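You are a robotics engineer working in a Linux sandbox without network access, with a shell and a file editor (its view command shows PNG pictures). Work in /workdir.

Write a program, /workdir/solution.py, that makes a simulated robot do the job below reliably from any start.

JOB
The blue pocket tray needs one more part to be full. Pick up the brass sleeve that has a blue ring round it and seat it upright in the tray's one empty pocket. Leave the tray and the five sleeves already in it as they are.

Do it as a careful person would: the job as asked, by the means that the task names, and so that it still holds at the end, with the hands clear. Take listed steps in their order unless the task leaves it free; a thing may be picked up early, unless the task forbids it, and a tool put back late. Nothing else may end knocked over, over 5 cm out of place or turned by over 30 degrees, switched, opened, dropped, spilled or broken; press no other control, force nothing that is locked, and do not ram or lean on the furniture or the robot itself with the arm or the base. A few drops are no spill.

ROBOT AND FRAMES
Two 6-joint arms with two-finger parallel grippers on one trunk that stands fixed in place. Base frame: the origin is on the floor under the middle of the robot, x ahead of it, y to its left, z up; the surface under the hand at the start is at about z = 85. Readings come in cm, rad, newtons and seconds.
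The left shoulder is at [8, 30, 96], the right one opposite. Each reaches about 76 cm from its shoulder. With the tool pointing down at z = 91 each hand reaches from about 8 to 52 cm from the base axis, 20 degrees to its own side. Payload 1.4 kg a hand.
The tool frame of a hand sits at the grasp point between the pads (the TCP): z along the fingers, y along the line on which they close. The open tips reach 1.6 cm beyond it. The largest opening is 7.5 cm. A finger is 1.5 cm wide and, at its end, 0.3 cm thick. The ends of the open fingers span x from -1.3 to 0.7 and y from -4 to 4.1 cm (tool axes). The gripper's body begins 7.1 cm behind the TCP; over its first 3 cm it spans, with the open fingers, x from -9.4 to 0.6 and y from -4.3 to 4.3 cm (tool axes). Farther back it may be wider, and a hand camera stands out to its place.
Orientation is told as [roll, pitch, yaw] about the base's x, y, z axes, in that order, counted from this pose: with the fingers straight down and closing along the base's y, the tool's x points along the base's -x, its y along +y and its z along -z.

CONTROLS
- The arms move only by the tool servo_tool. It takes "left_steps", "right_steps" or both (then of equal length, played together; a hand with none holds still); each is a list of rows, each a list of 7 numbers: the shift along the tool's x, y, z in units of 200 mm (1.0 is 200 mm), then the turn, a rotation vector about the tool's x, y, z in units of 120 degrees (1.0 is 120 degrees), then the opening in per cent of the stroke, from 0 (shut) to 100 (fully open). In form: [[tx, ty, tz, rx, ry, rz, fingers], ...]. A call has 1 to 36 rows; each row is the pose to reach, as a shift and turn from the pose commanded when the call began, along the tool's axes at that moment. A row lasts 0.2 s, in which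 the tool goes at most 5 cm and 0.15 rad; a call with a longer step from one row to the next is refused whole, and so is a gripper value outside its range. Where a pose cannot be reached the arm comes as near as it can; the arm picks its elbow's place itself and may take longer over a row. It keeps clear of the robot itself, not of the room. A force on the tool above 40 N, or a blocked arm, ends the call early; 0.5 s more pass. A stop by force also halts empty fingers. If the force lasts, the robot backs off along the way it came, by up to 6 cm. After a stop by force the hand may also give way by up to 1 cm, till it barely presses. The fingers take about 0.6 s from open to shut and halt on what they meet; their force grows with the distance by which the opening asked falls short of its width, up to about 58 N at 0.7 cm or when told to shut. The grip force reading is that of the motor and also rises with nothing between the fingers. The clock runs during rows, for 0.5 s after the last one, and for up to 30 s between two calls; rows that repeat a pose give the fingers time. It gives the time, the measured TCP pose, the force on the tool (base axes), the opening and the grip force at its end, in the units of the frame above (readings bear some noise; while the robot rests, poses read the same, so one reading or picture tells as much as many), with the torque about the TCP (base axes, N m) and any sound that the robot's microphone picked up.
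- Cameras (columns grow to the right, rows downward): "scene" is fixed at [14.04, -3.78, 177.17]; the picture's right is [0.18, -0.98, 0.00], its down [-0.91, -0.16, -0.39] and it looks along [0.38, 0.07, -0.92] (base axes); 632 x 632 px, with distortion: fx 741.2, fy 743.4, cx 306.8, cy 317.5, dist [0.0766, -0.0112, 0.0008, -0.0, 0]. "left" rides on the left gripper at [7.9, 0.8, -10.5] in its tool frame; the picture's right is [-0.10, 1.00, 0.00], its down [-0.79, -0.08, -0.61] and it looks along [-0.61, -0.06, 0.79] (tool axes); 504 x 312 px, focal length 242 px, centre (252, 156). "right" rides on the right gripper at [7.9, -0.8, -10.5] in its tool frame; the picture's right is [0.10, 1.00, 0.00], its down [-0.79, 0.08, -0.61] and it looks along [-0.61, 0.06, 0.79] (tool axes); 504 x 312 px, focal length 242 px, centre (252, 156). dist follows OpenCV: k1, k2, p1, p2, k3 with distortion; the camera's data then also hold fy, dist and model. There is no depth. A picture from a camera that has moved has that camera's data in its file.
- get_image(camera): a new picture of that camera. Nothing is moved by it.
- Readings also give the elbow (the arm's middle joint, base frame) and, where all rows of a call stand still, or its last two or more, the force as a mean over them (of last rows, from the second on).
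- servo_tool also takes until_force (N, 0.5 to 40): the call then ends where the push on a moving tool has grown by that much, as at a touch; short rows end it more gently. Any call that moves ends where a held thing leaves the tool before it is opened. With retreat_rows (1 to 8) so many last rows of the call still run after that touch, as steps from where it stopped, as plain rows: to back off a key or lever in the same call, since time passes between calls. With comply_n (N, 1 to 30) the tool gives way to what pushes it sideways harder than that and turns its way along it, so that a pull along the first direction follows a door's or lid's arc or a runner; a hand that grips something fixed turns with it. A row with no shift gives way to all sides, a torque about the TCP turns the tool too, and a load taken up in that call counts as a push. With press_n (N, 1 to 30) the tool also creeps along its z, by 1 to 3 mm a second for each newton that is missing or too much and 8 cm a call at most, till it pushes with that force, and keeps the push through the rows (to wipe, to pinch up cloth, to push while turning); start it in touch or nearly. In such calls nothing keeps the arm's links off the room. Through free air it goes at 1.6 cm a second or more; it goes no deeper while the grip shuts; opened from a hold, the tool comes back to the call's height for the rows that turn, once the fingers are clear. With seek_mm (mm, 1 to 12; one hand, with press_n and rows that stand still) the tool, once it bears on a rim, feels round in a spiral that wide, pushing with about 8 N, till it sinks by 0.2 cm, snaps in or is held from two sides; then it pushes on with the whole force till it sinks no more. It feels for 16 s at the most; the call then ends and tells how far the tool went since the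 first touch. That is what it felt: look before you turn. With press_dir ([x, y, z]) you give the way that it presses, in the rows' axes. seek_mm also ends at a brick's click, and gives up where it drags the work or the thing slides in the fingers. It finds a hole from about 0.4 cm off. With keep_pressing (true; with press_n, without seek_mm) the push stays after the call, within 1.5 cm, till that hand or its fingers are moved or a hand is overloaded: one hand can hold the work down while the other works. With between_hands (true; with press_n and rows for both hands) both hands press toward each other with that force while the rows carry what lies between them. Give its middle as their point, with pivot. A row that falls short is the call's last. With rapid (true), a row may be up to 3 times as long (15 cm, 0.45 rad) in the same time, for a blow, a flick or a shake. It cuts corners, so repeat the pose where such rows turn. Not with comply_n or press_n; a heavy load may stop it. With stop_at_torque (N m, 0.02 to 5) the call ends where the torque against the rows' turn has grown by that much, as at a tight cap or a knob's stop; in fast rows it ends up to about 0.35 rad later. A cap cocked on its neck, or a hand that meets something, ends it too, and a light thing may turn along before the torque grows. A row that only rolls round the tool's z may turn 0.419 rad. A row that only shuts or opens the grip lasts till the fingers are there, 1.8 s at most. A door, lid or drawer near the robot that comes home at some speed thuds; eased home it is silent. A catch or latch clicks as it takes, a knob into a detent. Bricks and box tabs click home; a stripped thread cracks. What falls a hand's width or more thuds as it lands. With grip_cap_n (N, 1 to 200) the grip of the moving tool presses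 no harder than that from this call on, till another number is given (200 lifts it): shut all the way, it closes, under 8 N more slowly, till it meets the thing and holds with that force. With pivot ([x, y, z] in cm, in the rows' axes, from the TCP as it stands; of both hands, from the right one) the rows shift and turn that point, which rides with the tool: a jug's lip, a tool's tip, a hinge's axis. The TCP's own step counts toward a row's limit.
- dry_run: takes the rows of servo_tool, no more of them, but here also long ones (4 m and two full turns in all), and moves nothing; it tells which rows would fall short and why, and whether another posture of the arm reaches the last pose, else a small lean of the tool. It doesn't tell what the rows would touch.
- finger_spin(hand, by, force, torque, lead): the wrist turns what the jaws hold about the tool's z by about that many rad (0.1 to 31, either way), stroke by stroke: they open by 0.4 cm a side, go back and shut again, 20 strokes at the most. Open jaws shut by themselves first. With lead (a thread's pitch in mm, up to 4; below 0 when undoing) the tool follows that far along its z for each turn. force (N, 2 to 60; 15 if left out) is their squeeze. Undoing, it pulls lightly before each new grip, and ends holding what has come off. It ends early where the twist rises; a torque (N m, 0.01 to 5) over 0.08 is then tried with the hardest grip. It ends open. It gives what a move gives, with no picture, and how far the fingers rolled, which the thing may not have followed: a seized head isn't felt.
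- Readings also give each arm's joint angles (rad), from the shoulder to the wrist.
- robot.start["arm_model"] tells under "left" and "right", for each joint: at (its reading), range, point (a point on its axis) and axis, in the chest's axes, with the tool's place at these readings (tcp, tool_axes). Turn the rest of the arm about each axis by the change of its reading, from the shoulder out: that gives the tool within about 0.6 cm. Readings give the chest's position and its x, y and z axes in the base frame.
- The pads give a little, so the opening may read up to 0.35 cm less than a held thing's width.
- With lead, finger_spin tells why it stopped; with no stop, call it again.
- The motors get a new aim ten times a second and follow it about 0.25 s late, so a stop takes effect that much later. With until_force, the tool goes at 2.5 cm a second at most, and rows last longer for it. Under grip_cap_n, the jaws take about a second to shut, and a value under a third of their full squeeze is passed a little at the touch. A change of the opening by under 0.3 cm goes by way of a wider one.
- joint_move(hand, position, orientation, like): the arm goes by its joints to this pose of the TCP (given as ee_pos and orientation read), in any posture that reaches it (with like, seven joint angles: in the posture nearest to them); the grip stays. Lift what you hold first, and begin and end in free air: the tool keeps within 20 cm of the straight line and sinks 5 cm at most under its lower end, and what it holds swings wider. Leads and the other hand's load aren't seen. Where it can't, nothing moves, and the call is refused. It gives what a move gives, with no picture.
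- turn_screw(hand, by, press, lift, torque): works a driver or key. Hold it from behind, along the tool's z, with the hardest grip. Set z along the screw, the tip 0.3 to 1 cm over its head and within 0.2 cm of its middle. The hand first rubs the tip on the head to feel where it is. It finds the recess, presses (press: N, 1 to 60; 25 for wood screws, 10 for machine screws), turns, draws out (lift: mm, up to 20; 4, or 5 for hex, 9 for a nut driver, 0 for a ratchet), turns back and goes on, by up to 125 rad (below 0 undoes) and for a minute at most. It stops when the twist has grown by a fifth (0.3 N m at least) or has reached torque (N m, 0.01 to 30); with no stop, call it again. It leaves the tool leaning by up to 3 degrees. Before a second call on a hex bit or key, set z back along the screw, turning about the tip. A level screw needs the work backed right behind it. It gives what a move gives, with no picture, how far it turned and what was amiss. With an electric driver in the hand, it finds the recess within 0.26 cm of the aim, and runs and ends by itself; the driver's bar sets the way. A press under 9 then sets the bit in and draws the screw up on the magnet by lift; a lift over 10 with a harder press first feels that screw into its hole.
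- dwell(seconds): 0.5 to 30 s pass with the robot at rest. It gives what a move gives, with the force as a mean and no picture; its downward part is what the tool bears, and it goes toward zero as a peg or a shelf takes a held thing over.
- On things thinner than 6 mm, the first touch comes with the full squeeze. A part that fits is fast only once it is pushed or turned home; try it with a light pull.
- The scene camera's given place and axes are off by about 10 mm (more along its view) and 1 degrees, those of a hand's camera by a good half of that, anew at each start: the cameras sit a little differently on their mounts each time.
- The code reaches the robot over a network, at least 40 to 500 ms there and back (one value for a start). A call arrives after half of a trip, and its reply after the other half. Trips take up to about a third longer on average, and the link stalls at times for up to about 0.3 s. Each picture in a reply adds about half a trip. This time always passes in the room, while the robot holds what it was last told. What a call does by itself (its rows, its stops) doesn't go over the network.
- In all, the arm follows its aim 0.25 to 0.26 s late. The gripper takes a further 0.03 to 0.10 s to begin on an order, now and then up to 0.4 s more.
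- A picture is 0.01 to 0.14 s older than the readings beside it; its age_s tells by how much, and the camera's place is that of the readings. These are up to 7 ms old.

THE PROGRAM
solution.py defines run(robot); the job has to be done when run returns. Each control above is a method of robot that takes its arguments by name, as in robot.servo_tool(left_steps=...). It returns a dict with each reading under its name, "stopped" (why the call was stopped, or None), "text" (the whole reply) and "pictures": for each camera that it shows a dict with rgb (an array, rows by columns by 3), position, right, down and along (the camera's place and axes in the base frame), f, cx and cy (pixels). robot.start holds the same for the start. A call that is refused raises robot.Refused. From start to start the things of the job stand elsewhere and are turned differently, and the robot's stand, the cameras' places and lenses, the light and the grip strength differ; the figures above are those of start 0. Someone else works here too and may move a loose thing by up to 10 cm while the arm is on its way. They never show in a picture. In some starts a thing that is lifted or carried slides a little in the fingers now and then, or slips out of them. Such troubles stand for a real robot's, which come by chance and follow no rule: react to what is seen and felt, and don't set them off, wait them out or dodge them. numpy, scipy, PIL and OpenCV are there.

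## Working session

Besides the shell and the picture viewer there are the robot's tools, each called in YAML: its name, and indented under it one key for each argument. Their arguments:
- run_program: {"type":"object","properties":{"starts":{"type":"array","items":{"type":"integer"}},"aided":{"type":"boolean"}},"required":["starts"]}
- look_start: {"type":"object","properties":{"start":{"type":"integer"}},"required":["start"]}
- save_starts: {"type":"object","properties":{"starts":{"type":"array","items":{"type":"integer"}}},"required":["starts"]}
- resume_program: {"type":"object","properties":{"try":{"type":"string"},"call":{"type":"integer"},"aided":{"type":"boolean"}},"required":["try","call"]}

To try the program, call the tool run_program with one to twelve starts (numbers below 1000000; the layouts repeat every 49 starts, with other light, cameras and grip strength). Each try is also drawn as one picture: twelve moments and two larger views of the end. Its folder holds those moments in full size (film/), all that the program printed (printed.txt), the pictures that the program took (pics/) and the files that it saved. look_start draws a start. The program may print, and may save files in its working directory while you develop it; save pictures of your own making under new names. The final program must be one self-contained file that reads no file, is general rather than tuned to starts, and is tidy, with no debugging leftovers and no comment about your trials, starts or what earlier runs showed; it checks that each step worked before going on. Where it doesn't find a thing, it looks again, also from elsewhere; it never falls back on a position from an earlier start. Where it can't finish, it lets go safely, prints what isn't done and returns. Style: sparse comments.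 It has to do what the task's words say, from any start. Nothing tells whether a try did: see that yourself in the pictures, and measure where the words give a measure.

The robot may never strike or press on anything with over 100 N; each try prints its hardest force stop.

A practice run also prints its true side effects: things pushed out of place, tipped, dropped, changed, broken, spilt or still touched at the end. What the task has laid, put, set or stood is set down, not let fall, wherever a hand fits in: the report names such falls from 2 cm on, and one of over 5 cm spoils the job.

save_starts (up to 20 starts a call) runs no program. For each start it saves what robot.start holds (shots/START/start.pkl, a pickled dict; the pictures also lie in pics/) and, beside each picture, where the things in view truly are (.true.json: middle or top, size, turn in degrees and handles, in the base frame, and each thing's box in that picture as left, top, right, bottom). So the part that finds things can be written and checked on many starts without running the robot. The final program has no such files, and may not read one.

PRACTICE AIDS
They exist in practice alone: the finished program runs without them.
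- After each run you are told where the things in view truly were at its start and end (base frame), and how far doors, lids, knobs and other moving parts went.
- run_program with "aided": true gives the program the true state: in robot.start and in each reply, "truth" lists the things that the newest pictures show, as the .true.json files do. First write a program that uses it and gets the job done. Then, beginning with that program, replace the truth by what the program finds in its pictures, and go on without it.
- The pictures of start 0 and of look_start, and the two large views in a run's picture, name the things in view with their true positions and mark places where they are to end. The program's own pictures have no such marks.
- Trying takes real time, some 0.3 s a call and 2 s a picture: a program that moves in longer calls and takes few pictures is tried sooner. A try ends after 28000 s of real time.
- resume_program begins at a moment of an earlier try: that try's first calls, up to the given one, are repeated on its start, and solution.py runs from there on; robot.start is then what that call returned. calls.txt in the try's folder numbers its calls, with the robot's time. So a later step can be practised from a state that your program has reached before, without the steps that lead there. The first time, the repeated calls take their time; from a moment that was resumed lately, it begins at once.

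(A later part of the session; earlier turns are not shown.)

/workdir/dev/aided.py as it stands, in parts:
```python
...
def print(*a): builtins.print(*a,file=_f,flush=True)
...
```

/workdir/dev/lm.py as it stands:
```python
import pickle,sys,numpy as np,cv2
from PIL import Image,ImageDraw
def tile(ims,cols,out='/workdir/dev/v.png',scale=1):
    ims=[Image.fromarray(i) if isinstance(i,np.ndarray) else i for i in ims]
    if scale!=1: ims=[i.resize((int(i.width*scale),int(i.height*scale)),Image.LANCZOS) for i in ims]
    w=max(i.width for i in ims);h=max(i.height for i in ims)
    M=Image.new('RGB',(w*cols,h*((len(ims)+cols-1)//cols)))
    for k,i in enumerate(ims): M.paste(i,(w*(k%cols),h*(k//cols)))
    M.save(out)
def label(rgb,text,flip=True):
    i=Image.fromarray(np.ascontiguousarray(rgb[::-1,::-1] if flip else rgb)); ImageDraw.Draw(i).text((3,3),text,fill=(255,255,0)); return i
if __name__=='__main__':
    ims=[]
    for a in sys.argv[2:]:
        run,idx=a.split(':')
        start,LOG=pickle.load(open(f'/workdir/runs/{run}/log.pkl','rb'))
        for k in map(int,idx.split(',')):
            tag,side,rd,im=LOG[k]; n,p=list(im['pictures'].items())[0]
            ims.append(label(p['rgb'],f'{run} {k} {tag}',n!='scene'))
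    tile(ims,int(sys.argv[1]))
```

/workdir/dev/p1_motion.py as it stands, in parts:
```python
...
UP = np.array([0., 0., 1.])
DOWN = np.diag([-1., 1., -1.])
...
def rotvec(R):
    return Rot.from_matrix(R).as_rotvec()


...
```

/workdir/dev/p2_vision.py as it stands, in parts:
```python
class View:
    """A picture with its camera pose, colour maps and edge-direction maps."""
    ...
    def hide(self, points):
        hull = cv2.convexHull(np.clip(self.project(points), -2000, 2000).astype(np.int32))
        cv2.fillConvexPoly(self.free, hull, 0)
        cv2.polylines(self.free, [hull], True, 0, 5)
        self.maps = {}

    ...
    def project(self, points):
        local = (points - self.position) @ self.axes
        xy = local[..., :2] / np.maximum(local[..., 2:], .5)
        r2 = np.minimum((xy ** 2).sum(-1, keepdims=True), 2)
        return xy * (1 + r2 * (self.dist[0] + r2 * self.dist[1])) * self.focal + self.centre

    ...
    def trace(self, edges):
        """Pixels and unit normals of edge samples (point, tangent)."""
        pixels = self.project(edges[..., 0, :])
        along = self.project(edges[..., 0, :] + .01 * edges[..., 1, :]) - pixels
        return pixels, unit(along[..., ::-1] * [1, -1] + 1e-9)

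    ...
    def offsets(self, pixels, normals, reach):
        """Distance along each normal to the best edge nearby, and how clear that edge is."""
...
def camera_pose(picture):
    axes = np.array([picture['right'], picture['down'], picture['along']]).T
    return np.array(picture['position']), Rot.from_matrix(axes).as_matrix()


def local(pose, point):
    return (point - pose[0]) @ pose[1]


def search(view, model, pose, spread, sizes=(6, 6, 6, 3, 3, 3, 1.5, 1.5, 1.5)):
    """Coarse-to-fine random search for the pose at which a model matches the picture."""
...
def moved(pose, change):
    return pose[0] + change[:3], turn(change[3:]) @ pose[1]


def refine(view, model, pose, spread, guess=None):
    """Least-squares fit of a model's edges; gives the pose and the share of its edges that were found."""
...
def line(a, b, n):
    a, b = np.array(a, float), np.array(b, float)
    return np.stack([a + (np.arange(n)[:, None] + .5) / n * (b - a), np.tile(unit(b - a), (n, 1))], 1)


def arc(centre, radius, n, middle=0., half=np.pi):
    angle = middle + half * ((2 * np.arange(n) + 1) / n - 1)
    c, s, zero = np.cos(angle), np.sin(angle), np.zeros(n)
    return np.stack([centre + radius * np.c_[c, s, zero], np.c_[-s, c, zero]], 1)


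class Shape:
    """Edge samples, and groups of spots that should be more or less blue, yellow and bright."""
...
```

View /workdir/dev/v.png

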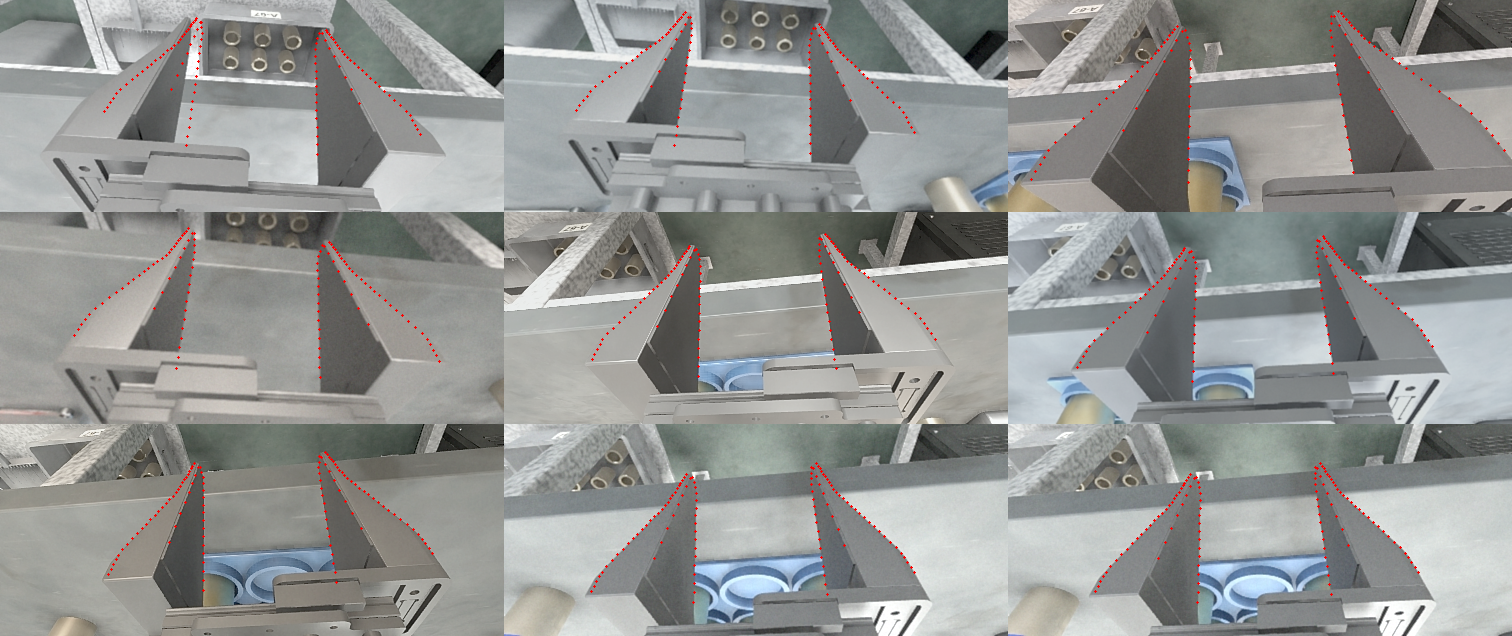

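```bash
cd /workdir; cat > dev/p3_models.py <<'E'


BENCH = 85.
RADIUS, BORE, HEIGHT, BAND = 2.65, 1.9, 6.35, (4.65, 5.2)
FLOOR, WALL, POCKET, PITCH, PLATE, STOCK = .6, 1., (2.95, 3.45), (7.8, 7.5), (8., 11.5), 6.7
FINGER = np.array([[-4.74, 3.75, -4.17], [-.89, 3.75, 1.6], [.3, 3.75, 1.6], [.5, 3.99, 1.53],
                   [.75, 4.3, -1.47], [1.1, 5.55, -5.41], [.77, 5.79, -6.2], [.99, 3.75, -5.38]])
BLUE, YELLOW, BRIGHT = np.eye(3)


def fingers_model(eye):
    return Shape([line(FINGER[a] * [1, side, 1], FINGER[b] * [1, side, 1], n) for side in (1, -1)
                  for a, b, n in ((0, 1, 14), (1, 2, 3), (3, 4, 10), (4, 5, 14), (5, 6, 5), (2, 7, 8))])


def facing(eye, centre, radius):
    """Middle and half width of the part of an upright cylinder that faces the eye."""
    way = (eye - centre)[:2]
    return np.arctan2(way[1], way[0]), np.arccos(min(radius / np.linalg.norm(way), 1))


def tube(eye, foot, low, high, n):
    middle, half = facing(eye, foot, RADIUS)
    top = foot + high * UP
    edges = [arc(top, RADIUS, n, middle, np.pi if eye[2] > top[2] else half)]
    if eye[2] - top[2] > .15 * np.linalg.norm(eye - top):
        edges.append(arc(top, BORE, n * 3 // 4))
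    if half > .3:
        for angle in (middle - half, middle + half):
            side = foot + RADIUS * np.array([np.cos(angle), np.sin(angle), 0])
            edges.append(line(side + low * UP, side + (high - .3) * UP, n // 2))
    return edges


def sleeve_model(eye):
    """The ringed sleeve, from the middle of its foot."""
    middle, half = facing(eye, 0 * UP, RADIUS)
    around = lambda z, n=16: arc(z * UP, RADIUS, n, middle, .85 * half)
    body = np.vstack([around(z, 8) for z in (1, 2.5, BAND[0] - .6, BAND[1] + .6)])
    return Shape(tube(eye, 0 * UP, .2, HEIGHT, 32) + [around(0, 24), around(BAND[0]), around(BAND[1])],
                 [(around(np.mean(BAND)), .4 * BLUE), (body, .1 * YELLOW - .3 * BLUE)])


def hidden(eye, points, foot, radius, height):
    """Which points lie behind an upright cylinder."""
    way, start = eye - points, points - foot
    a, b = (way[:, :2] ** 2).sum(1), (way * start)[:, :2].sum(1)
    root = np.sqrt(np.maximum(b * b - a * ((start[:, :2] ** 2).sum(1) - radius ** 2), 0))
    ends = np.sort((np.array([[0], [height]]) - start[:, 2]) / (way[:, 2] + 1e-9), 0)
    enter = np.maximum(np.maximum((-b - root) / a, ends[0]), 0)
    return (np.minimum((root - b) / a, ends[1]) - enter) * np.linalg.norm(way, axis=1) > .15


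class Tray:
    """The tray, from the floor of its empty pocket, with x toward its other row."""

    def __init__(self, column):
        self.slots = np.array([[i * PITCH[0], (j - column) * PITCH[1], 0] for i in (0, 1) for j in (-1, 0, 1)])
        self.filled = self.slots[np.abs(self.slots).sum(1) > 0]
        self.middle = self.slots.mean(0)

    def outline(self, margin, z, n):
        corners = self.middle + np.array([[1, 1, 0], [-1, 1, 0], [-1, -1, 0], [1, -1, 0]]) * np.r_[np.add(PLATE, margin), 0]
        return np.vstack([line(corners[k - 1] + z * UP, corners[k] + z * UP, n) for k in range(4)])

    def __call__(self, eye):
        edges = [self.outline(0, 0, 24)]
        for slot in self.slots:
            n = 24 if slot.any() else 48
            edges += [arc(slot + WALL * UP, r, n) for r in POCKET]
            edges.append(arc(slot, POCKET[1], n // 2, *facing(eye, slot, POCKET[1])))
        for slot in self.filled:
            edges += tube(eye, slot, WALL + .5, STOCK, 20)
        rims = np.vstack([arc(slot + WALL * UP, np.mean(POCKET), 12) for slot in self.slots])
        empty = np.vstack([arc(WALL * UP, r, 8) for r in (1, 2, 3.2)])
        tops = np.vstack([arc(slot + STOCK * UP, (RADIUS + BORE) / 2, 12) for slot in self.filled])
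        bores = np.vstack([arc(slot + STOCK * UP, 1.2, 6) for slot in self.filled])

        def shown(points):
            behind = [hidden(eye, points, slot, RADIUS, STOCK) for slot in self.filled]
            behind += [hidden(eye, points, slot, POCKET[1], WALL) for slot in self.slots]
            return ~np.any(behind, 0)

        return Shape(edges, [(np.vstack([rims, self.outline(-.5, 0, 10)]), .15 * BLUE), (empty, .1 * BLUE),
                             (self.outline(1.5, -FLOOR, 10), -.1 * BLUE), (tops, .1 * (BRIGHT - BLUE)),
                             (bores, -.05 * (BRIGHT + BLUE))], shown)


def leeway(lever, shift, swing, spin=0.):
    """Spread of a pose that is off by a shift, a swing about the camera and a spin about the vertical."""
    parts = np.zeros((6, 7))
    parts[:3, :3] = np.eye(3) * shift
    parts[:, 3:6] = swing * np.vstack([np.cross(np.eye(3), lever).T, np.eye(3)])
    parts[5, 6] = spin
    return np.linalg.cholesky(parts @ parts.T)
E
python3 - <<'E'
import re
s=open('/workdir/dev/p2_vision.py').read()
print(len(s.split('\n')))
E
cat > dev/lib.py <<'E'
import pickle,sys,glob,time,numpy as np
for _f in ('p1_motion','p2_vision','p3_models'): exec(open(f'/workdir/dev/{_f}.py').read())
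sys.path.insert(0,'/workdir/dev')
from lm import tile,label
np.set_printoptions(precision=2,suppress=True,linewidth=200)
def toolpose(s,side): return np.array(s[side+'_ee_pos']),Rot.from_euler('xyz',s[side+'_orientation']).as_matrix()@DOWN
def mount0(s,side):
    t,R=toolpose(s,side); p,A=camera_pose(s['pictures'][side]); return R.T@(p-t),R.T@A
def calib(start,side,pic):
    m=mount0(start,side); v=View(pic,m); g=(np.zeros(3),np.eye(3)); SP=np.diag([.7,.4,.7,.01,.01,.01])
    p=search(v,fingers_model,g,SP,(12,12,6,6,6,3,3,1.5)); p,q=refine(v,fingers_model,p,SP,g)
    return (local(p,m[0]),p[1].T@m[1]),q
def draw(v,rgb,items,k=2,flip=True,text=''):
    i=cv2.resize((255*(rgb/255.)**.7).astype('u1'),None,fx=k,fy=k,interpolation=cv2.INTER_CUBIC)
    for (model,pose),col in zip(items,((255,0,0),(0,255,0),(255,0,255),(0,255,255))*3):
        sh=model(local(pose,v.position))
        for u in v.project(sh.edges[:,0]@pose[1].T+pose[0]):
            x,y=np.round((u+.5)*k-.5).astype(int)
            if 0<=x<i.shape[1] and 0<=y<i.shape[0]: i[y:y+1+(k>1),x:x+1+(k>1)]=col if v.free[min(y//k,len(v.free)-1),x//k] else (90,90,0)
    return label(i,text,flip)
def thing(rep,name): return [x for x in rep['truth'] if x['name'].startswith(name)]
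def hide_fingers(v,tool,gap):
    for s in (1,-1):
        F=np.vstack([FINGER,[[-6,3.75,-8],[1,5.8,-8]]])
        v.hide(((F-[0,(7.5-gap)/2,0])*[1,s,1])@tool[1].T+tool[0])
def hide_sleeve(v,pose): v.hide(np.vstack([arc(z*UP,RADIUS,24)[:,0] for z in (0,HEIGHT)])@pose[1].T+pose[0])
E
cat > dev/v1.py <<'E'
exec(open('dev/lib.py').read())
ims=[];rng=np.random.default_rng(1)
for f in sorted(glob.glob('runs/00[78]*/log.pkl')):
    start,LOG=pickle.load(open(f,'rb')); M={}
    for k,(tag,side,rd,im) in enumerate(LOG):
        if side not in im['pictures'] or tag=='trouble': continue
        pic=im['pictures'][side]
        if side not in M: M[side]=calib(start,side,pic)[0]
        if tag not in ('over','over2','fix','unloaded'): continue
        t,R=toolpose(rd,side); v=View(pic,(t+R@M[side][0],R@M[side][1]))
        c=np.array(thing(im,'blue')[0]['centre'])-3.18*UP; pk=np.array(thing(start,'front middle')[0]['top'])
        t0=time.time()
        g=(c,np.eye(3)); sp=leeway(c-v.position,.6,.05)
        p=search(v,sleeve_model,g,sp); p,q=refine(v,sleeve_model,p,sp,g)
        hide_fingers(v,(t,R),rd[side+'_grip_width']); hide_sleeve(v,p)
        T=Tray(0); g=(pk,np.eye(3)); sp=leeway(pk-v.position,1,.05,.03)
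        P=search(v,T,g,sp); P,Q=refine(v,T,P,sp,g)
        rel=local(P,p[0])
        print(f[5:16],k,tag.ljust(8),round(q,2),round(Q,2),'rel',rel,'err',rel-(c-pk),'tilt',(P[1].T@p[1][:,2])[:2]*57.3,thing(im,'blue')[0]['tilt'],'n',P[1][:2,2]*57.3,'intool',local((t,R),p[0]+p[1][:,2]*4.7),round(time.time()-t0,2))
        if tag=='over2': ims.append(draw(v,pic['rgb'],[(sleeve_model,p),(T,P)],2,text=f).crop((100,180,900,624)))
tile(ims[:8],2)
E
python3 dev/v1.py
```

```text
155
007_start12 7 over     0.87 0.72 rel [-1.31  0.17  7.82] err [-0.01 -0.03  0.1 ] tilt [ 1.51 -0.07] 1 n [-0.32 -0.4 ] intool [-0.25 -0.02  0.42] 0.62
007_start12 8 over2    0.83 0.8 rel [-0.85  0.06  4.53] err [ 0.05 -0.04  0.11] tilt [0.66 0.08] 1 n [ 0.05 -0.54] intool [-0.26 -0.02  0.43] 0.62
007_start12 9 fix      0.83 0.81 rel [-0.22 -0.09  3.02] err [0.08 0.01 0.1 ] tilt [0.67 0.16] 0 n [-0.05 -0.58] intool [-0.26 -0.01  0.43] 0.61
007_start12 10 fix      0.85 0.82 rel [-0.07 -0.09  2.13] err [0.03 0.01 0.11] tilt [ 0.5  -0.04] 0 n [ 0.03 -0.44] intool [-0.24 -0.01  0.41] 0.61
007_start12 11 fix      0.83 0.81 rel [-0.05 -0.12  1.65] err [ 0.05 -0.02  0.13] tilt [ 0.42 -0.04] 0 n [ 0.06 -0.37] intool [-0.24 -0.02  0.41] 0.6
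007_start12 12 fix      0.74 0.76 rel [0.22 0.04 0.5 ] err [0.22 0.04 0.08] tilt [-0.16 -0.16] 0 n [ 0.09 -0.51] intool [-0.35  0.01  0.5 ] 0.57
007_start12 13 fix      0.72 0.74 rel [ 0.94 -0.33 -0.02] err [ 0.84 -0.33 -0.04] tilt [-1.42  0.53] 0 n [ 0.04 -0.35] intool [-0.76 -0.26  0.9 ] 0.57
007_start12 14 unloaded 0.73 0.73 rel [ 1.02 -0.29  0.01] err [ 0.92 -0.29 -0.01] tilt [-2.02  1.5 ] 0 n [ 1.   -1.27] intool [-0.78 -0.26  0.9 ] 0.55
007_start3/ 9 unloaded 0.65 0.49 rel [ -1.38 -17.83  -0.4 ] err [-0.18 -0.03  0.18] tilt [1.03 0.55] 0 n [-1.23 -0.53] intool [-0.44 -0.01  0.21] 0.48
007_start3/ 19 over     0.76 0.68 rel [-1.25  0.17  7.95] err [-0.05 -0.03  0.13] tilt [1.56 0.47] 1 n [-1.29 -0.88] intool [-0.43 -0.01  0.15] 0.57
007_start3/ 20 over2    0.78 0.69 rel [-0.7  -0.06  4.66] err [-0.   -0.06  0.14] tilt [0.41 0.49] 1 n [-0.36 -0.75] intool [-0.45 -0.    0.16] 0.57
007_start3/ 21 fix      0.8 0.71 rel [-0.07  0.1   2.96] err [ 0.03 -0.    0.04] tilt [0.34 0.43] 1 n [-0.54 -0.96] intool [-0.43 -0.01  0.15] 0.56
007_start3/ 22 fix      0.78 0.71 rel [-0.11 -0.01  2.  ] err [-0.01 -0.01  0.08] tilt [0.32 0.49] 1 n [-0.57 -0.68] intool [-0.42 -0.01  0.15] 0.56
007_start3/ 23 fix      0.79 0.72 rel [-0.16  0.06  1.39] err [ 0.04 -0.04  0.07] tilt [0.21 0.42] 0 n [-0.63 -0.73] intool [-0.41 -0.    0.13] 0.55
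007_start3/ 24 fix      0.76 0.65 rel [ 0.12 -0.08  0.65] err [0.12 0.02 0.03] tilt [-0.37  0.41] 1 n [-0.11 -0.67] intool [-0.47  0.01  0.19] 0.52
007_start3/ 25 fix      0.76 0.69 rel [1.   0.31 0.02] err [ 0.9   0.21 -0.  ] tilt [-2.67  0.58] 0 n [ 0.48 -1.59] intool [-0.93  0.13  0.62] 0.53
007_start3/ 26 unloaded 0.74 0.66 rel [0.77 0.25 0.04] err [0.67 0.15 0.02] tilt [-2.41  0.31] 0 n [ 1.04 -1.18] intool [-0.76  0.09  0.47] 0.54
007_start4/ 9 unloaded 0.84 0.81 rel [ -1.19 -16.8   -0.6 ] err [ 0.11  0.1  -0.02] tilt [-0.05  0.37] 0 n [4.5  0.84] intool [0.68 0.02 1.06] 0.43
007_start4/ 19 over     0.73 0.72 rel [-1.24  0.39  7.66] err [-0.04 -0.01  0.14] tilt [ 1.7 -0.2] 1 n [-1.48  0.55] intool [-0.34 -0.01 -0.19] 0.55
007_start4/ 20 over2    0.77 0.73 rel [-0.69  0.16  4.86] err [ 0.01 -0.04  0.14] tilt [ 0.33 -0.31] 0 n [-1.25  0.76] intool [-0.34 -0.   -0.2 ] 0.56
007_start4/ 21 fix      0.78 0.72 rel [-0.18 -0.01  2.94] err [ 0.02 -0.01  0.12] tilt [ 0.65 -0.16] 0 n [-1.27  0.65] intool [-0.33  0.   -0.2 ] 0.55
007_start4/ 22 fix      0.76 0.72 rel [-0.16  0.01  1.94] err [0.04 0.01 0.12] tilt [ 0.4  -0.22] 0 n [-0.94  0.57] intool [-0.34  0.   -0.18] 0.53
007_start4/ 23 fix      0.76 0.68 rel [-0.01 -0.09  1.64] err [-0.01  0.01  0.12] tilt [ 0.32 -0.13] 0 n [-1.01  0.68] intool [-0.34 -0.01 -0.19] 0.52
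007_start4/ 24 fix      0.7 0.65 rel [ 0.36 -0.29  0.42] err [ 0.46 -0.19  0.  ] tilt [0.01 0.33] 0 n [-1.54  0.74] intool [-0.65 -0.15  0.11] 0.49
007_start4/ 25 fix      0.63 0.69 rel [ 0.99 -0.43  0.02] err [ 0.99 -0.33  0.  ] tilt [-2.73  0.  ] 0 n [-0.46  1.29] intool [-0.91 -0.27  0.3 ] 0.49
007_start4/ 26 unloaded 0.71 0.67 rel [0.72 0.09 0.07] err [0.72 0.19 0.05] tilt [-2.91 -0.87] 0 n [1.13 0.85] intool [-0.7   0.12  0.11] 0.5
007_start8/ 7 over     0.77 0.73 rel [-0.88  0.28  8.27] err [ 0.02 -0.12 -0.05] tilt [3.9  2.02] 2 n [-2.6  -3.31] intool [-1.22 -0.09  0.22] 0.54
007_start8/ 8 over2    0.72 0.74 rel [-0.45  0.    4.68] err [ 0.05 -0.1   0.06] tilt [1.21 2.59] 2 n [-2.47 -3.41] intool [-1.14 -0.05 -0.01] 0.53
007_start8/ 9 fix      0.73 0.77 rel [-0.09 -0.12  3.01] err [ 0.01 -0.12  0.09] tilt [0.73 2.05] 2 n [-2.32 -3.12] intool [-1.12 -0.04 -0.02] 0.53
007_start8/ 10 fix      0.68 0.78 rel [-0.15 -0.05  2.17] err [ 0.05 -0.15  0.05] tilt [1.01 2.09] 2 n [-2.28 -3.26] intool [-1.12 -0.03 -0.01] 0.54
007_start8/ 11 fix      0.69 0.79 rel [-0.03  0.01  1.44] err [ 0.17 -0.09  0.02] tilt [0.73 2.03] 2 n [-0.34 -3.41] intool [-1.19 -0.05  0.19] 0.55
007_start8/ 12 fix      0.87 0.78 rel [ 0.61 -0.35  0.42] err [ 0.61 -0.35 -0.1 ] tilt [2.32 3.16] 2 n [-1.99 -3.72] intool [-1.53 -0.26  0.55] 0.56
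007_start8/ 13 fix      0.82 0.76 rel [ 1.5  -0.39  0.01] err [ 1.3  -0.39 -0.11] tilt [-0.13  2.88] 2 n [-1.39 -3.59] intool [-1.94 -0.35  0.93] 0.57
007_start8/ 14 unloaded 0.8 0.73 rel [ 1.6  -0.4  -0.02] err [ 1.4  -0.4  -0.04] tilt [-0.32  2.78] 2 n [-1.07 -3.64] intool [-1.99 -0.36  1.  ] 0.56
008_start10 7 over     0.74 0.82 rel [-1.18  0.28  8.2 ] err [ 0.22 -0.02  0.08] tilt [-0.57  0.14] 2 n [ 1.26 -0.  ] intool [ 0.16 -0.02  0.97] 0.58
008_start10 8 over2    0.62 0.74 rel [-0.83  0.15  4.43] err [ 0.27 -0.05 -0.09] tilt [-0.32 -0.16] 2 n [ 1.16 -0.02] intool [ 0.1  -0.01  1.09] 0.6
008_start10 9 fix      0.7 0.67 rel [-0.08  0.02  2.69] err [ 0.22  0.02 -0.03] tilt [0.09 0.22] 2 n [ 0.94 -0.1 ] intool [0.12 0.01 1.06] 0.61
008_start10 10 fix      0.69 0.69 rel [-0.05  0.08  1.78] err [ 0.25 -0.02 -0.04] tilt [-1.29  0.18] 3 n [ 2.08 -0.17] intool [0.15 0.01 1.03] 0.58
008_start10 11 fix      0.71 0.67 rel [ 0.02 -0.01  1.42] err [ 0.22 -0.01 -0.1 ] tilt [-1.23 -0.08] 3 n [1.61 0.16] intool [ 0.15 -0.    1.04] 0.53
008_start10 12 fix      0.67 0.67 rel [ 0.79 -0.35  0.22] err [ 0.89 -0.35 -0.1 ] tilt [-2.77  2.25] 3 n [ 2.15 -0.76] intool [-0.22 -0.25  1.44] 0.53
008_start10 13 fix      0.57 0.66 rel [ 1.28 -0.39 -0.22] err [ 1.28 -0.39 -0.34] tilt [1.04 2.04] 3 n [ 1.9 -0.6] intool [-0.46 -0.26  2.12] 0.52
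008_start10 14 unloaded 0.67 0.67 rel [ 1.17 -0.42  0.04] err [ 1.07 -0.42  0.02] tilt [-1.97  1.58] 1 n [ 2.67 -0.77] intool [-0.32 -0.29  1.51] 0.48
008_start11 9 unloaded 0.82 0.85 rel [ -2.24 -19.27  -0.56] err [0.26 0.43 0.02] tilt [-0.21 -1.34] 1 n [1.47 3.98] intool [-0.36  0.01  1.21] 0.41
008_start11 22 over     0.82 0.78 rel [-1.22  0.35  7.65] err [-0.02  0.05  0.13] tilt [ 0.64 -0.85] 1 n [-1.57  0.92] intool [-0.5  -0.02 -0.42] 0.51
008_start11 23 over2    0.83 0.78 rel [-0.71  0.15  4.31] err [-0.01  0.05  0.09] tilt [ 0.28 -1.03] 1 n [-1.57  1.18] intool [-0.52 -0.02 -0.4 ] 0.51
008_start11 24 fix      0.91 0.78 rel [-0.25  0.08  2.83] err [0.05 0.08 0.11] tilt [ 0.06 -0.79] 1 n [-1.57  1.03] intool [-0.51 -0.01 -0.41] 0.52
008_start11 25 fix      0.89 0.78 rel [-0.11  0.03  2.24] err [-0.01  0.03  0.12] tilt [-1.01 -1.07] 1 n [-0.35  1.07] intool [-0.5  -0.02 -0.44] 0.54
008_start11 26 fix      0.82 0.75 rel [-0.02 -0.05  1.61] err [0.08 0.05 0.09] tilt [-1.72 -0.49] 1 n [-0.37  0.95] intool [-0.5  -0.02 -0.42] 0.54
008_start11 27 fix      0.85 0.76 rel [-0.05 -0.02  0.79] err [-0.05  0.08  0.17] tilt [ 0.63 -1.25] 1 n [-1.66  1.14] intool [-0.53 -0.03 -0.43] 0.48
008_start11 28 fix      0.71 0.7 rel [ 1.1  -0.44  0.1 ] err [ 1.   -0.34  0.08] tilt [-3.3   0.29] 1 n [-0.61  0.61] intool [-1.12 -0.3   0.08] 0.48
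008_start11 29 unloaded 0.71 0.71 rel [ 1.22 -0.47  0.11] err [ 1.12 -0.27  0.09] tilt [-3.58  0.  ] 1 n [0.56 0.98] intool [-1.14 -0.3   0.09] 0.47
008_start13 9 unloaded 0.78 0.0 rel [ -0.89 -28.59   0.04] err [ 0.31 -0.59  0.62] tilt [-0.11  0.35] 0 n [-0. -0.] intool [-0.71 -0.03  0.41] 0.37
008_start13 19 over     0.92 0.74 rel [-1.19  0.2   7.69] err [ 0.01 -0.    0.07] tilt [1.03 0.28] 1 n [-1.67 -0.54] intool [-0.55  0.   -0.02] 0.54
008_start13 20 over2    0.89 0.75 rel [-0.72 -0.19  4.54] err [-0.02 -0.09  0.12] tilt [0.63 0.7 ] 1 n [-1.63 -0.43] intool [-0.57 -0.01 -0.01] 0.55
008_start13 21 fix      0.92 0.76 rel [-0.04 -0.1   2.84] err [0.06 0.   0.12] tilt [0.21 0.59] 1 n [-1.58 -0.56] intool [-0.56 -0.   -0.01] 0.57
008_start13 22 fix      0.89 0.78 rel [ 0.11 -0.16  2.36] err [ 0.01 -0.06  0.14] tilt [0.07 0.93] 1 n [-1.49 -0.64] intool [-0.56 -0.   -0.01] 0.56
008_start13 23 fix      0.9 0.77 rel [-0.02 -0.1   1.59] err [-0.02 -0.1   0.17] tilt [0.31 0.47] 1 n [-1.57 -0.53] intool [-0.55  0.   -0.03] 0.58
008_start13 24 fix      0.88 0.73 rel [ 0.2  -0.12  0.59] err [ 0.1  -0.02  0.07] tilt [-0.04  0.25] 1 n [-1.4 -0.3] intool [-0.6   0.02  0.03] 0.56
008_start13 25 fix      0.72 0.67 rel [ 0.88 -0.26  0.01] err [ 0.68 -0.26 -0.01] tilt [-1.22  0.9 ] 0 n [-1.53 -0.26] intool [-0.98 -0.15  0.4 ] 0.51
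008_start13 26 unloaded 0.81 0.71 rel [ 0.2  -0.    0.11] err [-0.   -0.    0.09] tilt [0.16 0.15] 0 n [-1.26 -0.46] intool [-0.57  0.   -0.01] 0.51
008_start14 7 over     0.85 0.72 rel [-1.04 -0.01  7.52] err [-0.04 -0.11  0.1 ] tilt [1.06 1.99] 2 n [-4.24 -1.74] intool [-0.57  0.   -0.2 ] 0.55
008_start14 8 over2    0.86 0.75 rel [-0.64 -0.09  4.19] err [-0.04 -0.19  0.07] tilt [0.5  1.65] 2 n [-3.69 -1.36] intool [-0.57  0.01 -0.2 ] 0.55
008_start14 9 fix      0.85 0.75 rel [-0.15 -0.27  2.75] err [ 0.05 -0.07  0.13] tilt [0.5  1.62] 2 n [-3.9  -1.56] intool [-0.56  0.01 -0.2 ] 0.56
008_start14 10 fix      0.86 0.73 rel [ 0.07 -0.34  2.42] err [-0.03 -0.14  0.1 ] tilt [0.35 2.02] 2 n [-3.94 -1.62] intool [-0.56  0.01 -0.2 ] 0.55
008_start14 11 fix      0.83 0.74 rel [-0.05 -0.18  1.43] err [-0.05 -0.08  0.11] tilt [0.31 1.87] 2 n [-3.85 -1.58] intool [-0.56  0.01 -0.2 ] 0.55
008_start14 12 fix      0.75 0.68 rel [ 0.11 -0.15  0.61] err [ 0.21 -0.15  0.09] tilt [-1.15  1.78] 2 n [-3.03 -1.55] intool [-0.63  0.   -0.14] 0.53
008_start14 13 fix      0.67 0.66 rel [ 0.54 -0.35  0.12] err [ 0.54 -0.35 -0.  ] tilt [-1.95  1.72] 2 n [-2.94 -1.01] intool [-0.88 -0.15  0.08] 0.5
008_start14 14 unloaded 0.69 0.63 rel [ 0.65 -0.37  0.06] err [ 0.65 -0.37 -0.06] tilt [-2.29  2.44] 2 n [-2.47 -1.63] intool [-0.91 -0.15  0.11] 0.5
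008_start35 18 unloaded 0.78 0.33 rel [ -1.5  -22.38  -0.27] err [-1.    2.32  0.21] tilt [-1.21  0.57] 2 n [0.65 0.29] intool [-0.99 -0.03  1.17] 0.43
008_start35 28 over     0.87 0.73 rel [-1.52 -0.38  7.54] err [-0.22 -0.18  0.12] tilt [ 1.5  -1.17] 1 n [-2.3   2.15] intool [-0.48 -0.03 -0.25] 0.57
008_start35 29 over2    0.8 0.71 rel [-0.71 -0.32  4.74] err [-0.11 -0.22  0.12] tilt [ 0.69 -1.67] 1 n [-2.47  2.4 ] intool [-0.5  -0.02 -0.23] 0.56
008_start35 30 fix      0.85 0.68 rel [-0.18 -0.08  2.96] err [0.02 0.12 0.14] tilt [ 0.5  -0.89] 1 n [-2.11  1.56] intool [-0.47 -0.02 -0.26] 0.56
008_start35 31 fix      0.83 0.67 rel [-0.12 -0.02  1.9 ] err [-0.02  0.08  0.08] tilt [ 0.42 -0.56] 1 n [-1.95  1.55] intool [-0.47 -0.02 -0.26] 0.56
008_start35 32 fix      0.86 0.66 rel [0.   0.13 1.6 ] err [0.   0.03 0.08] tilt [-0.6  -0.82] 1 n [-1.31  1.3 ] intool [-0.47 -0.02 -0.26] 0.56
008_start35 33 fix      0.85 0.61 rel [-0.01  0.04  0.75] err [-0.11  0.04  0.13] tilt [-0.37 -0.66] 1 n [-1.29  1.43] intool [-0.41 -0.02 -0.3 ] 0.55
008_start35 34 fix      0.71 0.64 rel [0.36 0.12 0.13] err [0.26 0.12 0.11] tilt [-1.74 -0.07] 1 n [-1.13  0.63] intool [-0.53 -0.   -0.2 ] 0.49
008_start35 35 unloaded 0.72 0.62 rel [ 0.59 -0.09  0.11] err [ 0.49 -0.09  0.09] tilt [-2.37  0.88] 1 n [-0.92  0.78] intool [-0.67 -0.13 -0.08] 0.52
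008_start5/ 9 unloaded 0.82 0.87 rel [ -0.98 -17.    -0.5 ] err [ 0.12 -0.    0.08] tilt [0.06 1.67] 2 n [ 4.19 -0.43] intool [ 0.5  -0.03  1.34] 0.42
008_start5/ 19 over     0.81 0.76 rel [-1.73  0.23  7.74] err [-0.03 -0.07  0.12] tilt [ 3.06 -0.24] 3 n [-0.25 -1.56] intool [-0.16  0.    0.44] 0.56
008_start5/ 20 over2    0.88 0.82 rel [-1.23  0.02  4.13] err [-0.03  0.02  0.21] tilt [2.04 0.46] 2 n [ 0.35 -1.82] intool [-0.16 -0.02  0.43] 0.55
008_start5/ 21 fix      0.88 0.76 rel [-0.46  0.23  2.88] err [-0.06  0.03  0.16] tilt [1.68 0.25] 2 n [ 0.48 -1.7 ] intool [-0.13 -0.01  0.39] 0.56
008_start5/ 22 fix      0.85 0.76 rel [-0.26  0.09  2.07] err [-0.06 -0.01  0.15] tilt [0.97 0.58] 2 n [ 0.84 -1.66] intool [-0.13 -0.01  0.37] 0.57
008_start5/ 23 fix      0.85 0.78 rel [-0.13  0.09  1.59] err [-0.03 -0.01  0.07] tilt [0.87 0.83] 1 n [ 0.79 -1.87] intool [-0.14 -0.02  0.42] 0.56
008_start5/ 24 fix      0.86 0.76 rel [0.05 0.02 0.67] err [ 0.05 -0.08  0.05] tilt [-0.25  0.68] 1 n [ 1.49 -1.51] intool [-0.16 -0.01  0.43] 0.55
008_start5/ 25 fix      0.72 0.75 rel [ 0.87 -0.37  0.02] err [ 0.77 -0.37  0.  ] tilt [-1.74  1.83] 1 n [ 1.37 -1.46] intool [-0.53 -0.2   0.84] 0.51
008_start5/ 26 unloaded 0.74 0.74 rel [0.66 0.03 0.02] err [ 0.56  0.03 -0.  ] tilt [-1.41 -0.1 ] 1 n [ 1.47 -1.42] intool [-0.39  0.05  0.7 ] 0.52
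008_start6/ 18 unloaded 0.78 0.85 rel [  0.13 -19.81  -0.58] err [0.13 0.09 0.  ] tilt [0.42 0.07] 0 n [-3.12 -0.1 ] intool [ 0.19 -0.01 -0.09] 0.37
008_start6/ 28 over     0.87 0.75 rel [-1.5   0.59  7.74] err [-0.1  -0.01  0.12] tilt [2.03 0.06] 2 n [-1.02 -1.69] intool [-0.37 -0.01  0.15] 0.55
008_start6/ 29 over2    0.87 0.72 rel [-1.02  0.31  4.55] err [-0.02  0.01  0.13] tilt [1.22 0.7 ] 1 n [-0.75 -1.84] intool [-0.37 -0.01  0.17] 0.54
008_start6/ 30 fix      0.87 0.72 rel [-0.36 -0.02  2.76] err [-0.06 -0.02  0.14] tilt [1.1  0.64] 1 n [-0.73 -1.84] intool [-0.36 -0.01  0.15] 0.56
008_start6/ 31 fix      0.86 0.72 rel [-0.19 -0.04  2.04] err [ 0.01 -0.04  0.12] tilt [0.25 0.78] 0 n [-0.53 -1.9 ] intool [-0.35 -0.01  0.14] 0.58
008_start6/ 32 fix      0.84 0.7 rel [-0.03 -0.07  1.67] err [-0.03  0.03  0.15] tilt [0.44 0.64] 0 n [-0.63 -1.77] intool [-0.37 -0.01  0.17] 0.6
008_start6/ 33 fix      0.71 0.7 rel [ 0.29 -0.16  0.34] err [ 0.29 -0.06  0.02] tilt [-1.14  1.27] 0 n [ 0.22 -1.91] intool [-0.51 -0.08  0.31] 0.59
008_start6/ 34 fix      0.72 0.69 rel [ 0.68 -0.23  0.02] err [ 0.58 -0.23  0.  ] tilt [-2.1   1.44] 0 n [ 0.38 -1.63] intool [-0.64 -0.19  0.48] 0.58
008_start6/ 35 unloaded 0.76 0.66 rel [ 0.68 -0.23  0.04] err [ 0.58 -0.33  0.02] tilt [-2.29  1.71] 1 n [ 0.65 -1.82] intool [-0.64 -0.2   0.46] 0.57
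```

View /workdir/dev/v.png

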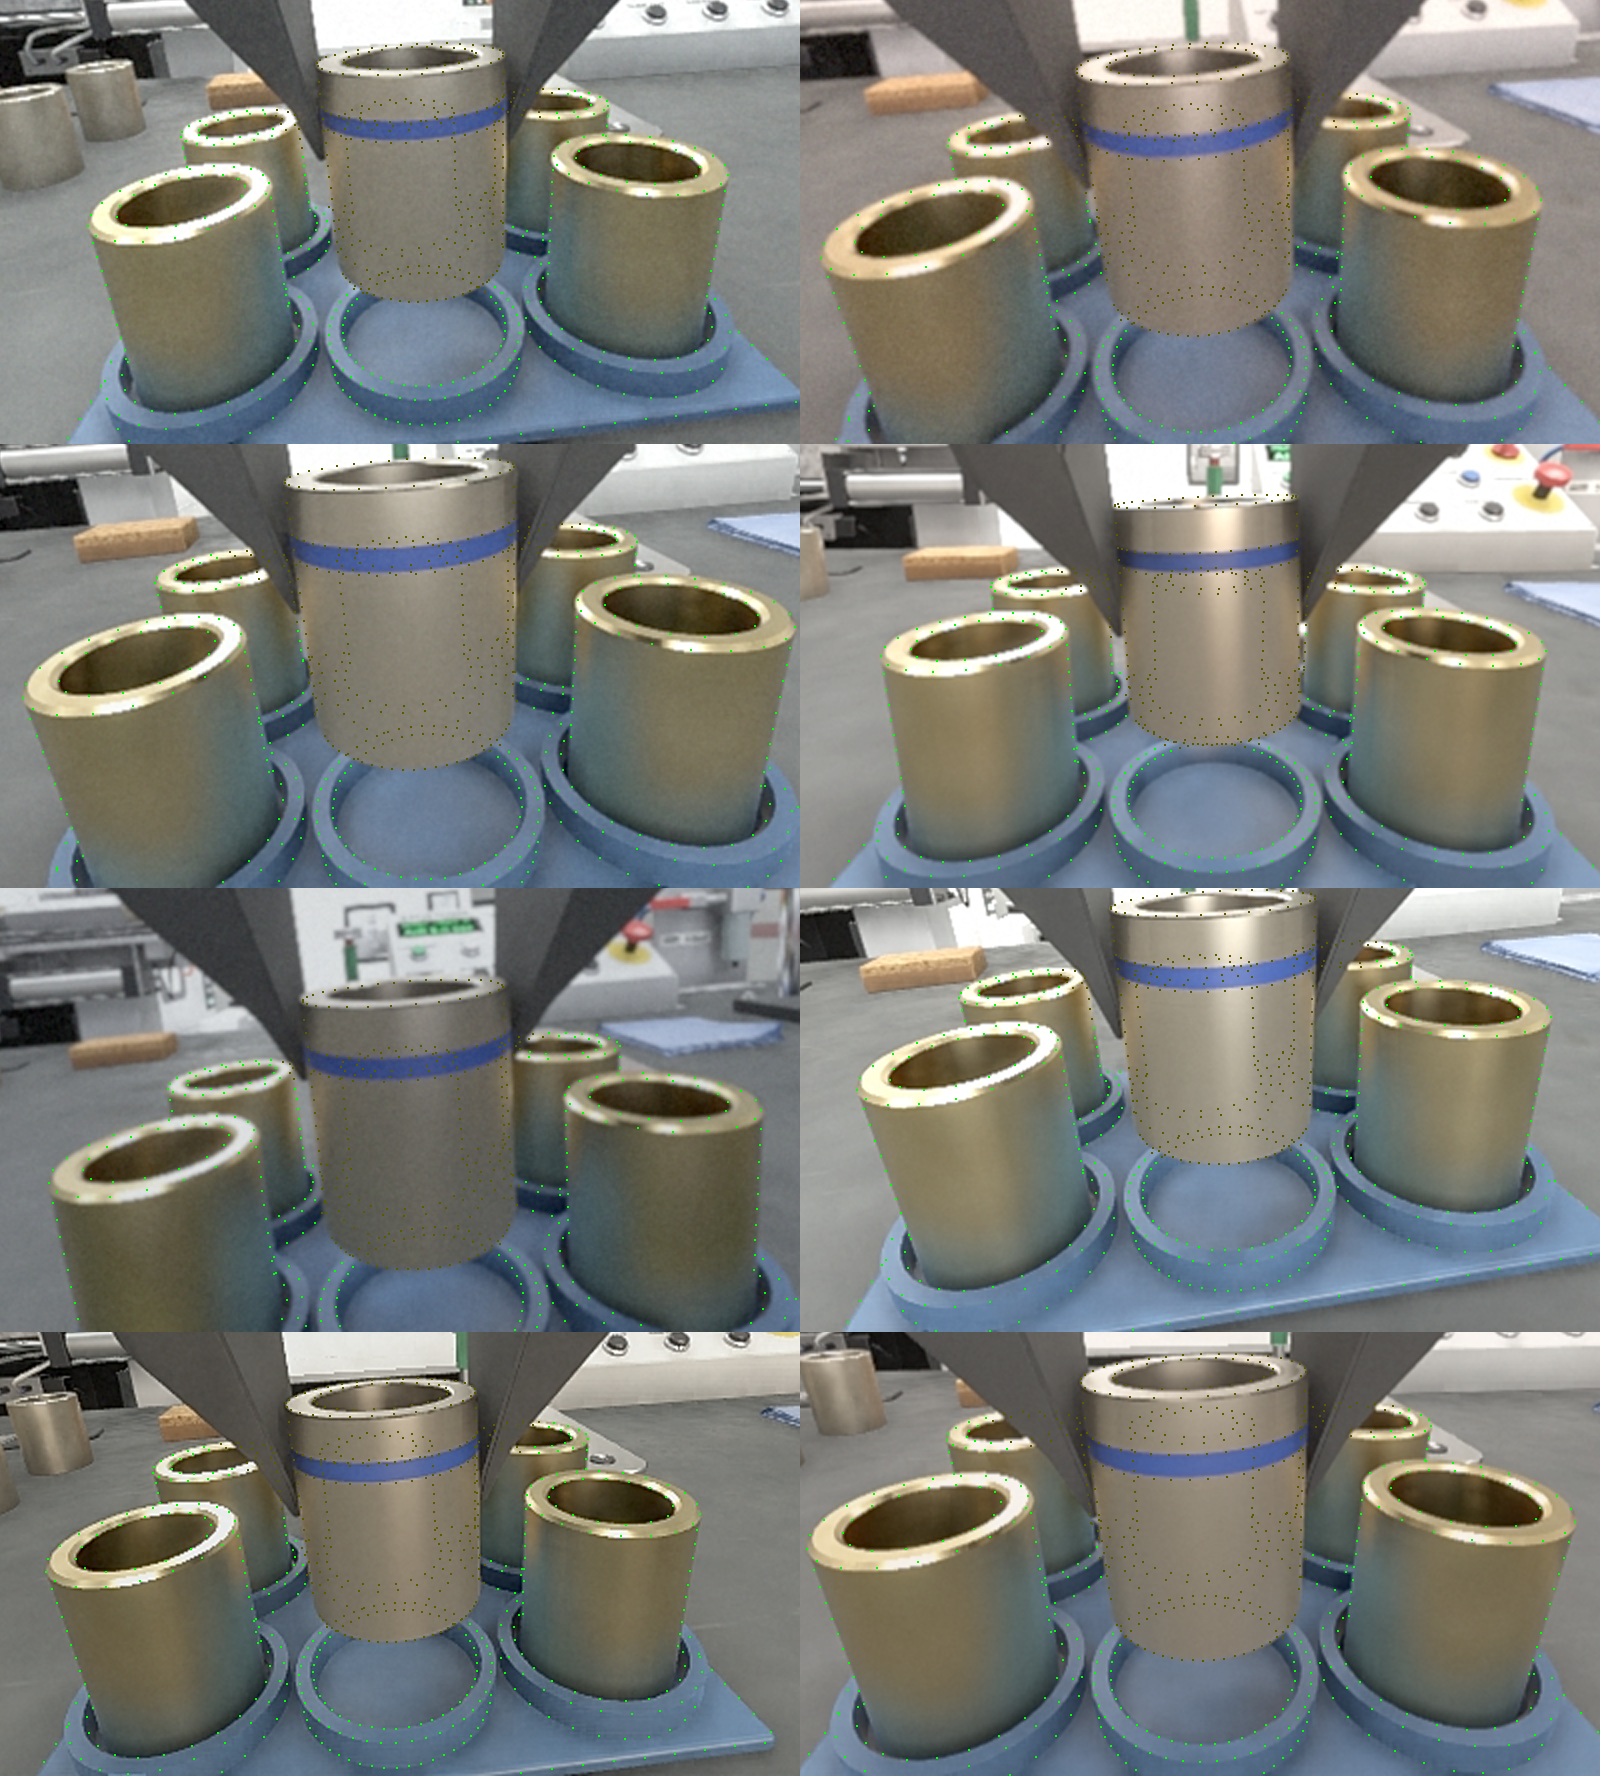

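```bash
cd /workdir; cat > dev/v2.py <<'E'
exec(open('dev/lib.py').read())
PS=dict(bore=1.9,h=6.35,b0=4.65,b1=5.2,rt=2.65,rb=2.65,foot=2.65)
PT=dict(p0=2.95,p1=3.45,wall=1.,px=8.,py=11.5,stock=6.7,rt=2.65,bore=1.9,r=2.65,pb=3.45)
def tube2(eye,foot,low,high,n,r,rt,bore):
    middle,half=facing(eye,foot,r); top=foot+high*UP
    e=[arc(top,rt,n,middle,np.pi if eye[2]>foot[2]+6.5 else half)]
    if eye[2]-foot[2]-6.5>.15*np.linalg.norm(eye-foot): e.append(arc(top,bore,n*3//4))
    for a in (middle-half,middle+half):
        s=foot+r*np.array([np.cos(a),np.sin(a),0]); e.append(line(s+low*UP,s+6*UP,n//2))
    return e
def sm(P):
    def m(eye):
        middle,half=facing(eye,0*UP,RADIUS); ar=lambda z,r,n=16: arc(z*UP,r,n,middle,.85*half)
        return Shape(tube2(eye,0*UP,.2,P['h'],32,2.65,P['rt'],P['bore'])+[ar(0,P['foot'],24),ar(P['b0'],P['rb']),ar(P['b1'],P['rb'])])
    return m
def tm(P):
    T=Tray(0)
    def m(eye):
        c=T.middle+np.array([[1,1,0],[-1,1,0],[-1,-1,0],[1,-1,0]])*[P['px'],P['py'],0]
        e=[line(c[k-1],c[k],24) for k in range(4)]
        for s in T.slots:
            n=24 if s.any() else 48
            e+=[arc(s+P['wall']*UP,P[r],n) for r in('p0','p1')]+[arc(s,P['pb'],n//2,*facing(eye,s,3.45))]
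        for s in T.filled: e+=tube2(eye,s,1.5,P['stock'],20,P['r'],P['rt'],P['bore'])
        return Shape(e,(),lambda p:~np.any([hidden(eye,p,s,2.4,6.4) for s in T.filled]+[hidden(eye,p,s,3.3,.9) for s in T.slots],0))
    return m
D=[]
for f in sorted(glob.glob('runs/00[78]*/log.pkl')):
    start,LOG=pickle.load(open(f,'rb')); M={}
    for k,(tag,side,rd,im) in enumerate(LOG):
        if side not in im['pictures'] or tag=='trouble': continue
        pic=im['pictures'][side]
        if side not in M: M[side]=calib(start,side,pic)[0]
        if tag not in ('over2','pre','lift') and not(tag=='fix' and LOG[k-2][0]=='over2'): continue
        t,R=toolpose(rd,side); v=View(pic,(t+R@M[side][0],R@M[side][1]))
        c=np.array(thing(im,'blue')[0]['centre'])-3.18*UP; pk=np.array(thing(start,'front middle')[0]['top'])
        g=(c,np.eye(3)); sp=leeway(c-v.position,.6,.05)
        p=search(v,sleeve_model,g,sp); p,q=refine(v,sleeve_model,p,sp,g); v.maps={}
        if q>.6: D.append(['s',v,p,sp,g])
        if tag in('pre','lift'): continue
        v=View(pic,(v.position,v.axes)); hide_fingers(v,(t,R),rd[side+'_grip_width']); hide_sleeve(v,p)
        g=(pk,np.eye(3)); sp=leeway(pk-v.position,1,.05,.03)
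        P=search(v,Tray(0),g,sp); P,Q=refine(v,Tray(0),P,sp,g); v.maps={}; D.append(['t',v,P,sp,g])
for kind,P,mk in (('s',PS,sm),('t',PT,tm)):
  P0=dict(P)
  for it in range(6):
    H=np.eye(len(P))/.1**2; b=-H@np.array([P[k]-P0[k] for k in P]); Q=[]
    for d in D:
        if d[0]!=kind: continue
        _,v,p,sp,g=d; p,q=refine(v,mk(P),p,sp,g); d[2]=p; Q.append(q); eye=local(p,v.position)
        e=mk(P)(eye).edges@p[1].T; e[:,0]+=p[0]; px,n=v.trace(e); o,c,s=v.offsets(px,n,3); obs=px+o[:,None]*n
        res=lambda P,p:((v.project(mk(P)(eye).edges[:,0]@p[1].T+p[0])-obs)*n).sum(1)
        r=res(P,p)
        try: Jv=np.array([(res({**P,k:P[k]+1e-5},p)-r)*1e5 for k in P]).T
        except ValueError: continue
        Jp=np.array([(res(P,moved(p,e*1e-4))-r)*1e4 for e in np.eye(6)]).T
        w=c/(1+(r/1.)**2); S=np.linalg.inv(sp@sp.T); dr=np.r_[p[0]-g[0],rotvec(p[1])]
        A=Jp.T*w@Jp+S; B=Jv.T*w@Jp; gp=-Jp.T@(w*r)-S@dr
        H+=Jv.T*w@Jv-B@np.linalg.solve(A,B.T); b+=-Jv.T@(w*r)-B@np.linalg.solve(A,gp)
    for k,s in zip(P,np.linalg.solve(H,b)): P[k]+=s
    print(round(np.mean(Q),3),len(Q),{k:round(float(x),2) for k,x in P.items()})
E
time python3 dev/v2.py
```

```text
0.841 61 {'bore': 1.9, 'h': 6.24, 'b0': 4.66, 'b1': 5.12, 'rt': 2.62, 'rb': 2.63, 'foot': 2.62}
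0.94 61 {'bore': 1.9, 'h': 6.21, 'b0': 4.66, 'b1': 5.11, 'rt': 2.61, 'rb': 2.63, 'foot': 2.62}
0.947 61 {'bore': 1.9, 'h': 6.2, 'b0': 4.66, 'b1': 5.11, 'rt': 2.61, 'rb': 2.64, 'foot': 2.62}
0.947 61 {'bore': 1.9, 'h': 6.2, 'b0': 4.66, 'b1': 5.11, 'rt': 2.6, 'rb': 2.64, 'foot': 2.62}
0.946 61 {'bore': 1.9, 'h': 6.2, 'b0': 4.66, 'b1': 5.11, 'rt': 2.6, 'rb': 2.64, 'foot': 2.62}
0.947 61 {'bore': 1.9, 'h': 6.2, 'b0': 4.66, 'b1': 5.11, 'rt': 2.6, 'rb': 2.64, 'foot': 2.62}
0.716 22 {'p0': 3.03, 'p1': 3.56, 'wall': 1.02, 'px': 8.06, 'py': 11.46, 'stock': 6.64, 'rt': 2.69, 'bore': 1.89, 'r': 2.67, 'pb': 3.53}
0.884 22 {'p0': 3.07, 'p1': 3.6, 'wall': 1.02, 'px': 8.09, 'py': 11.44, 'stock': 6.62, 'rt': 2.72, 'bore': 1.89, 'r': 2.68, 'pb': 3.57}
0.891 22 {'p0': 3.07, 'p1': 3.61, 'wall': 1.02, 'px': 8.1, 'py': 11.43, 'stock': 6.61, 'rt': 2.73, 'bore': 1.88, 'r': 2.69, 'pb': 3.58}
0.889 22 {'p0': 3.07, 'p1': 3.61, 'wall': 1.02, 'px': 8.1, 'py': 11.43, 'stock': 6.61, 'rt': 2.74, 'bore': 1.88, 'r': 2.69, 'pb': 3.58}
0.887 22 {'p0': 3.07, 'p1': 3.61, 'wall': 1.02, 'px': 8.1, 'py': 11.43, 'stock': 6.6, 'rt': 2.74, 'bore': 1.88, 'r': 2.69, 'pb': 3.58}
0.888 22 {'p0': 3.07, 'p1': 3.61, 'wall': 1.01, 'px': 8.1, 'py': 11.43, 'stock': 6.6, 'rt': 2.74, 'bore': 1.88, 'r': 2.69, 'pb': 3.58}
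real	0m34.106s
user	0m32.856s
sys	0m1.427s
```

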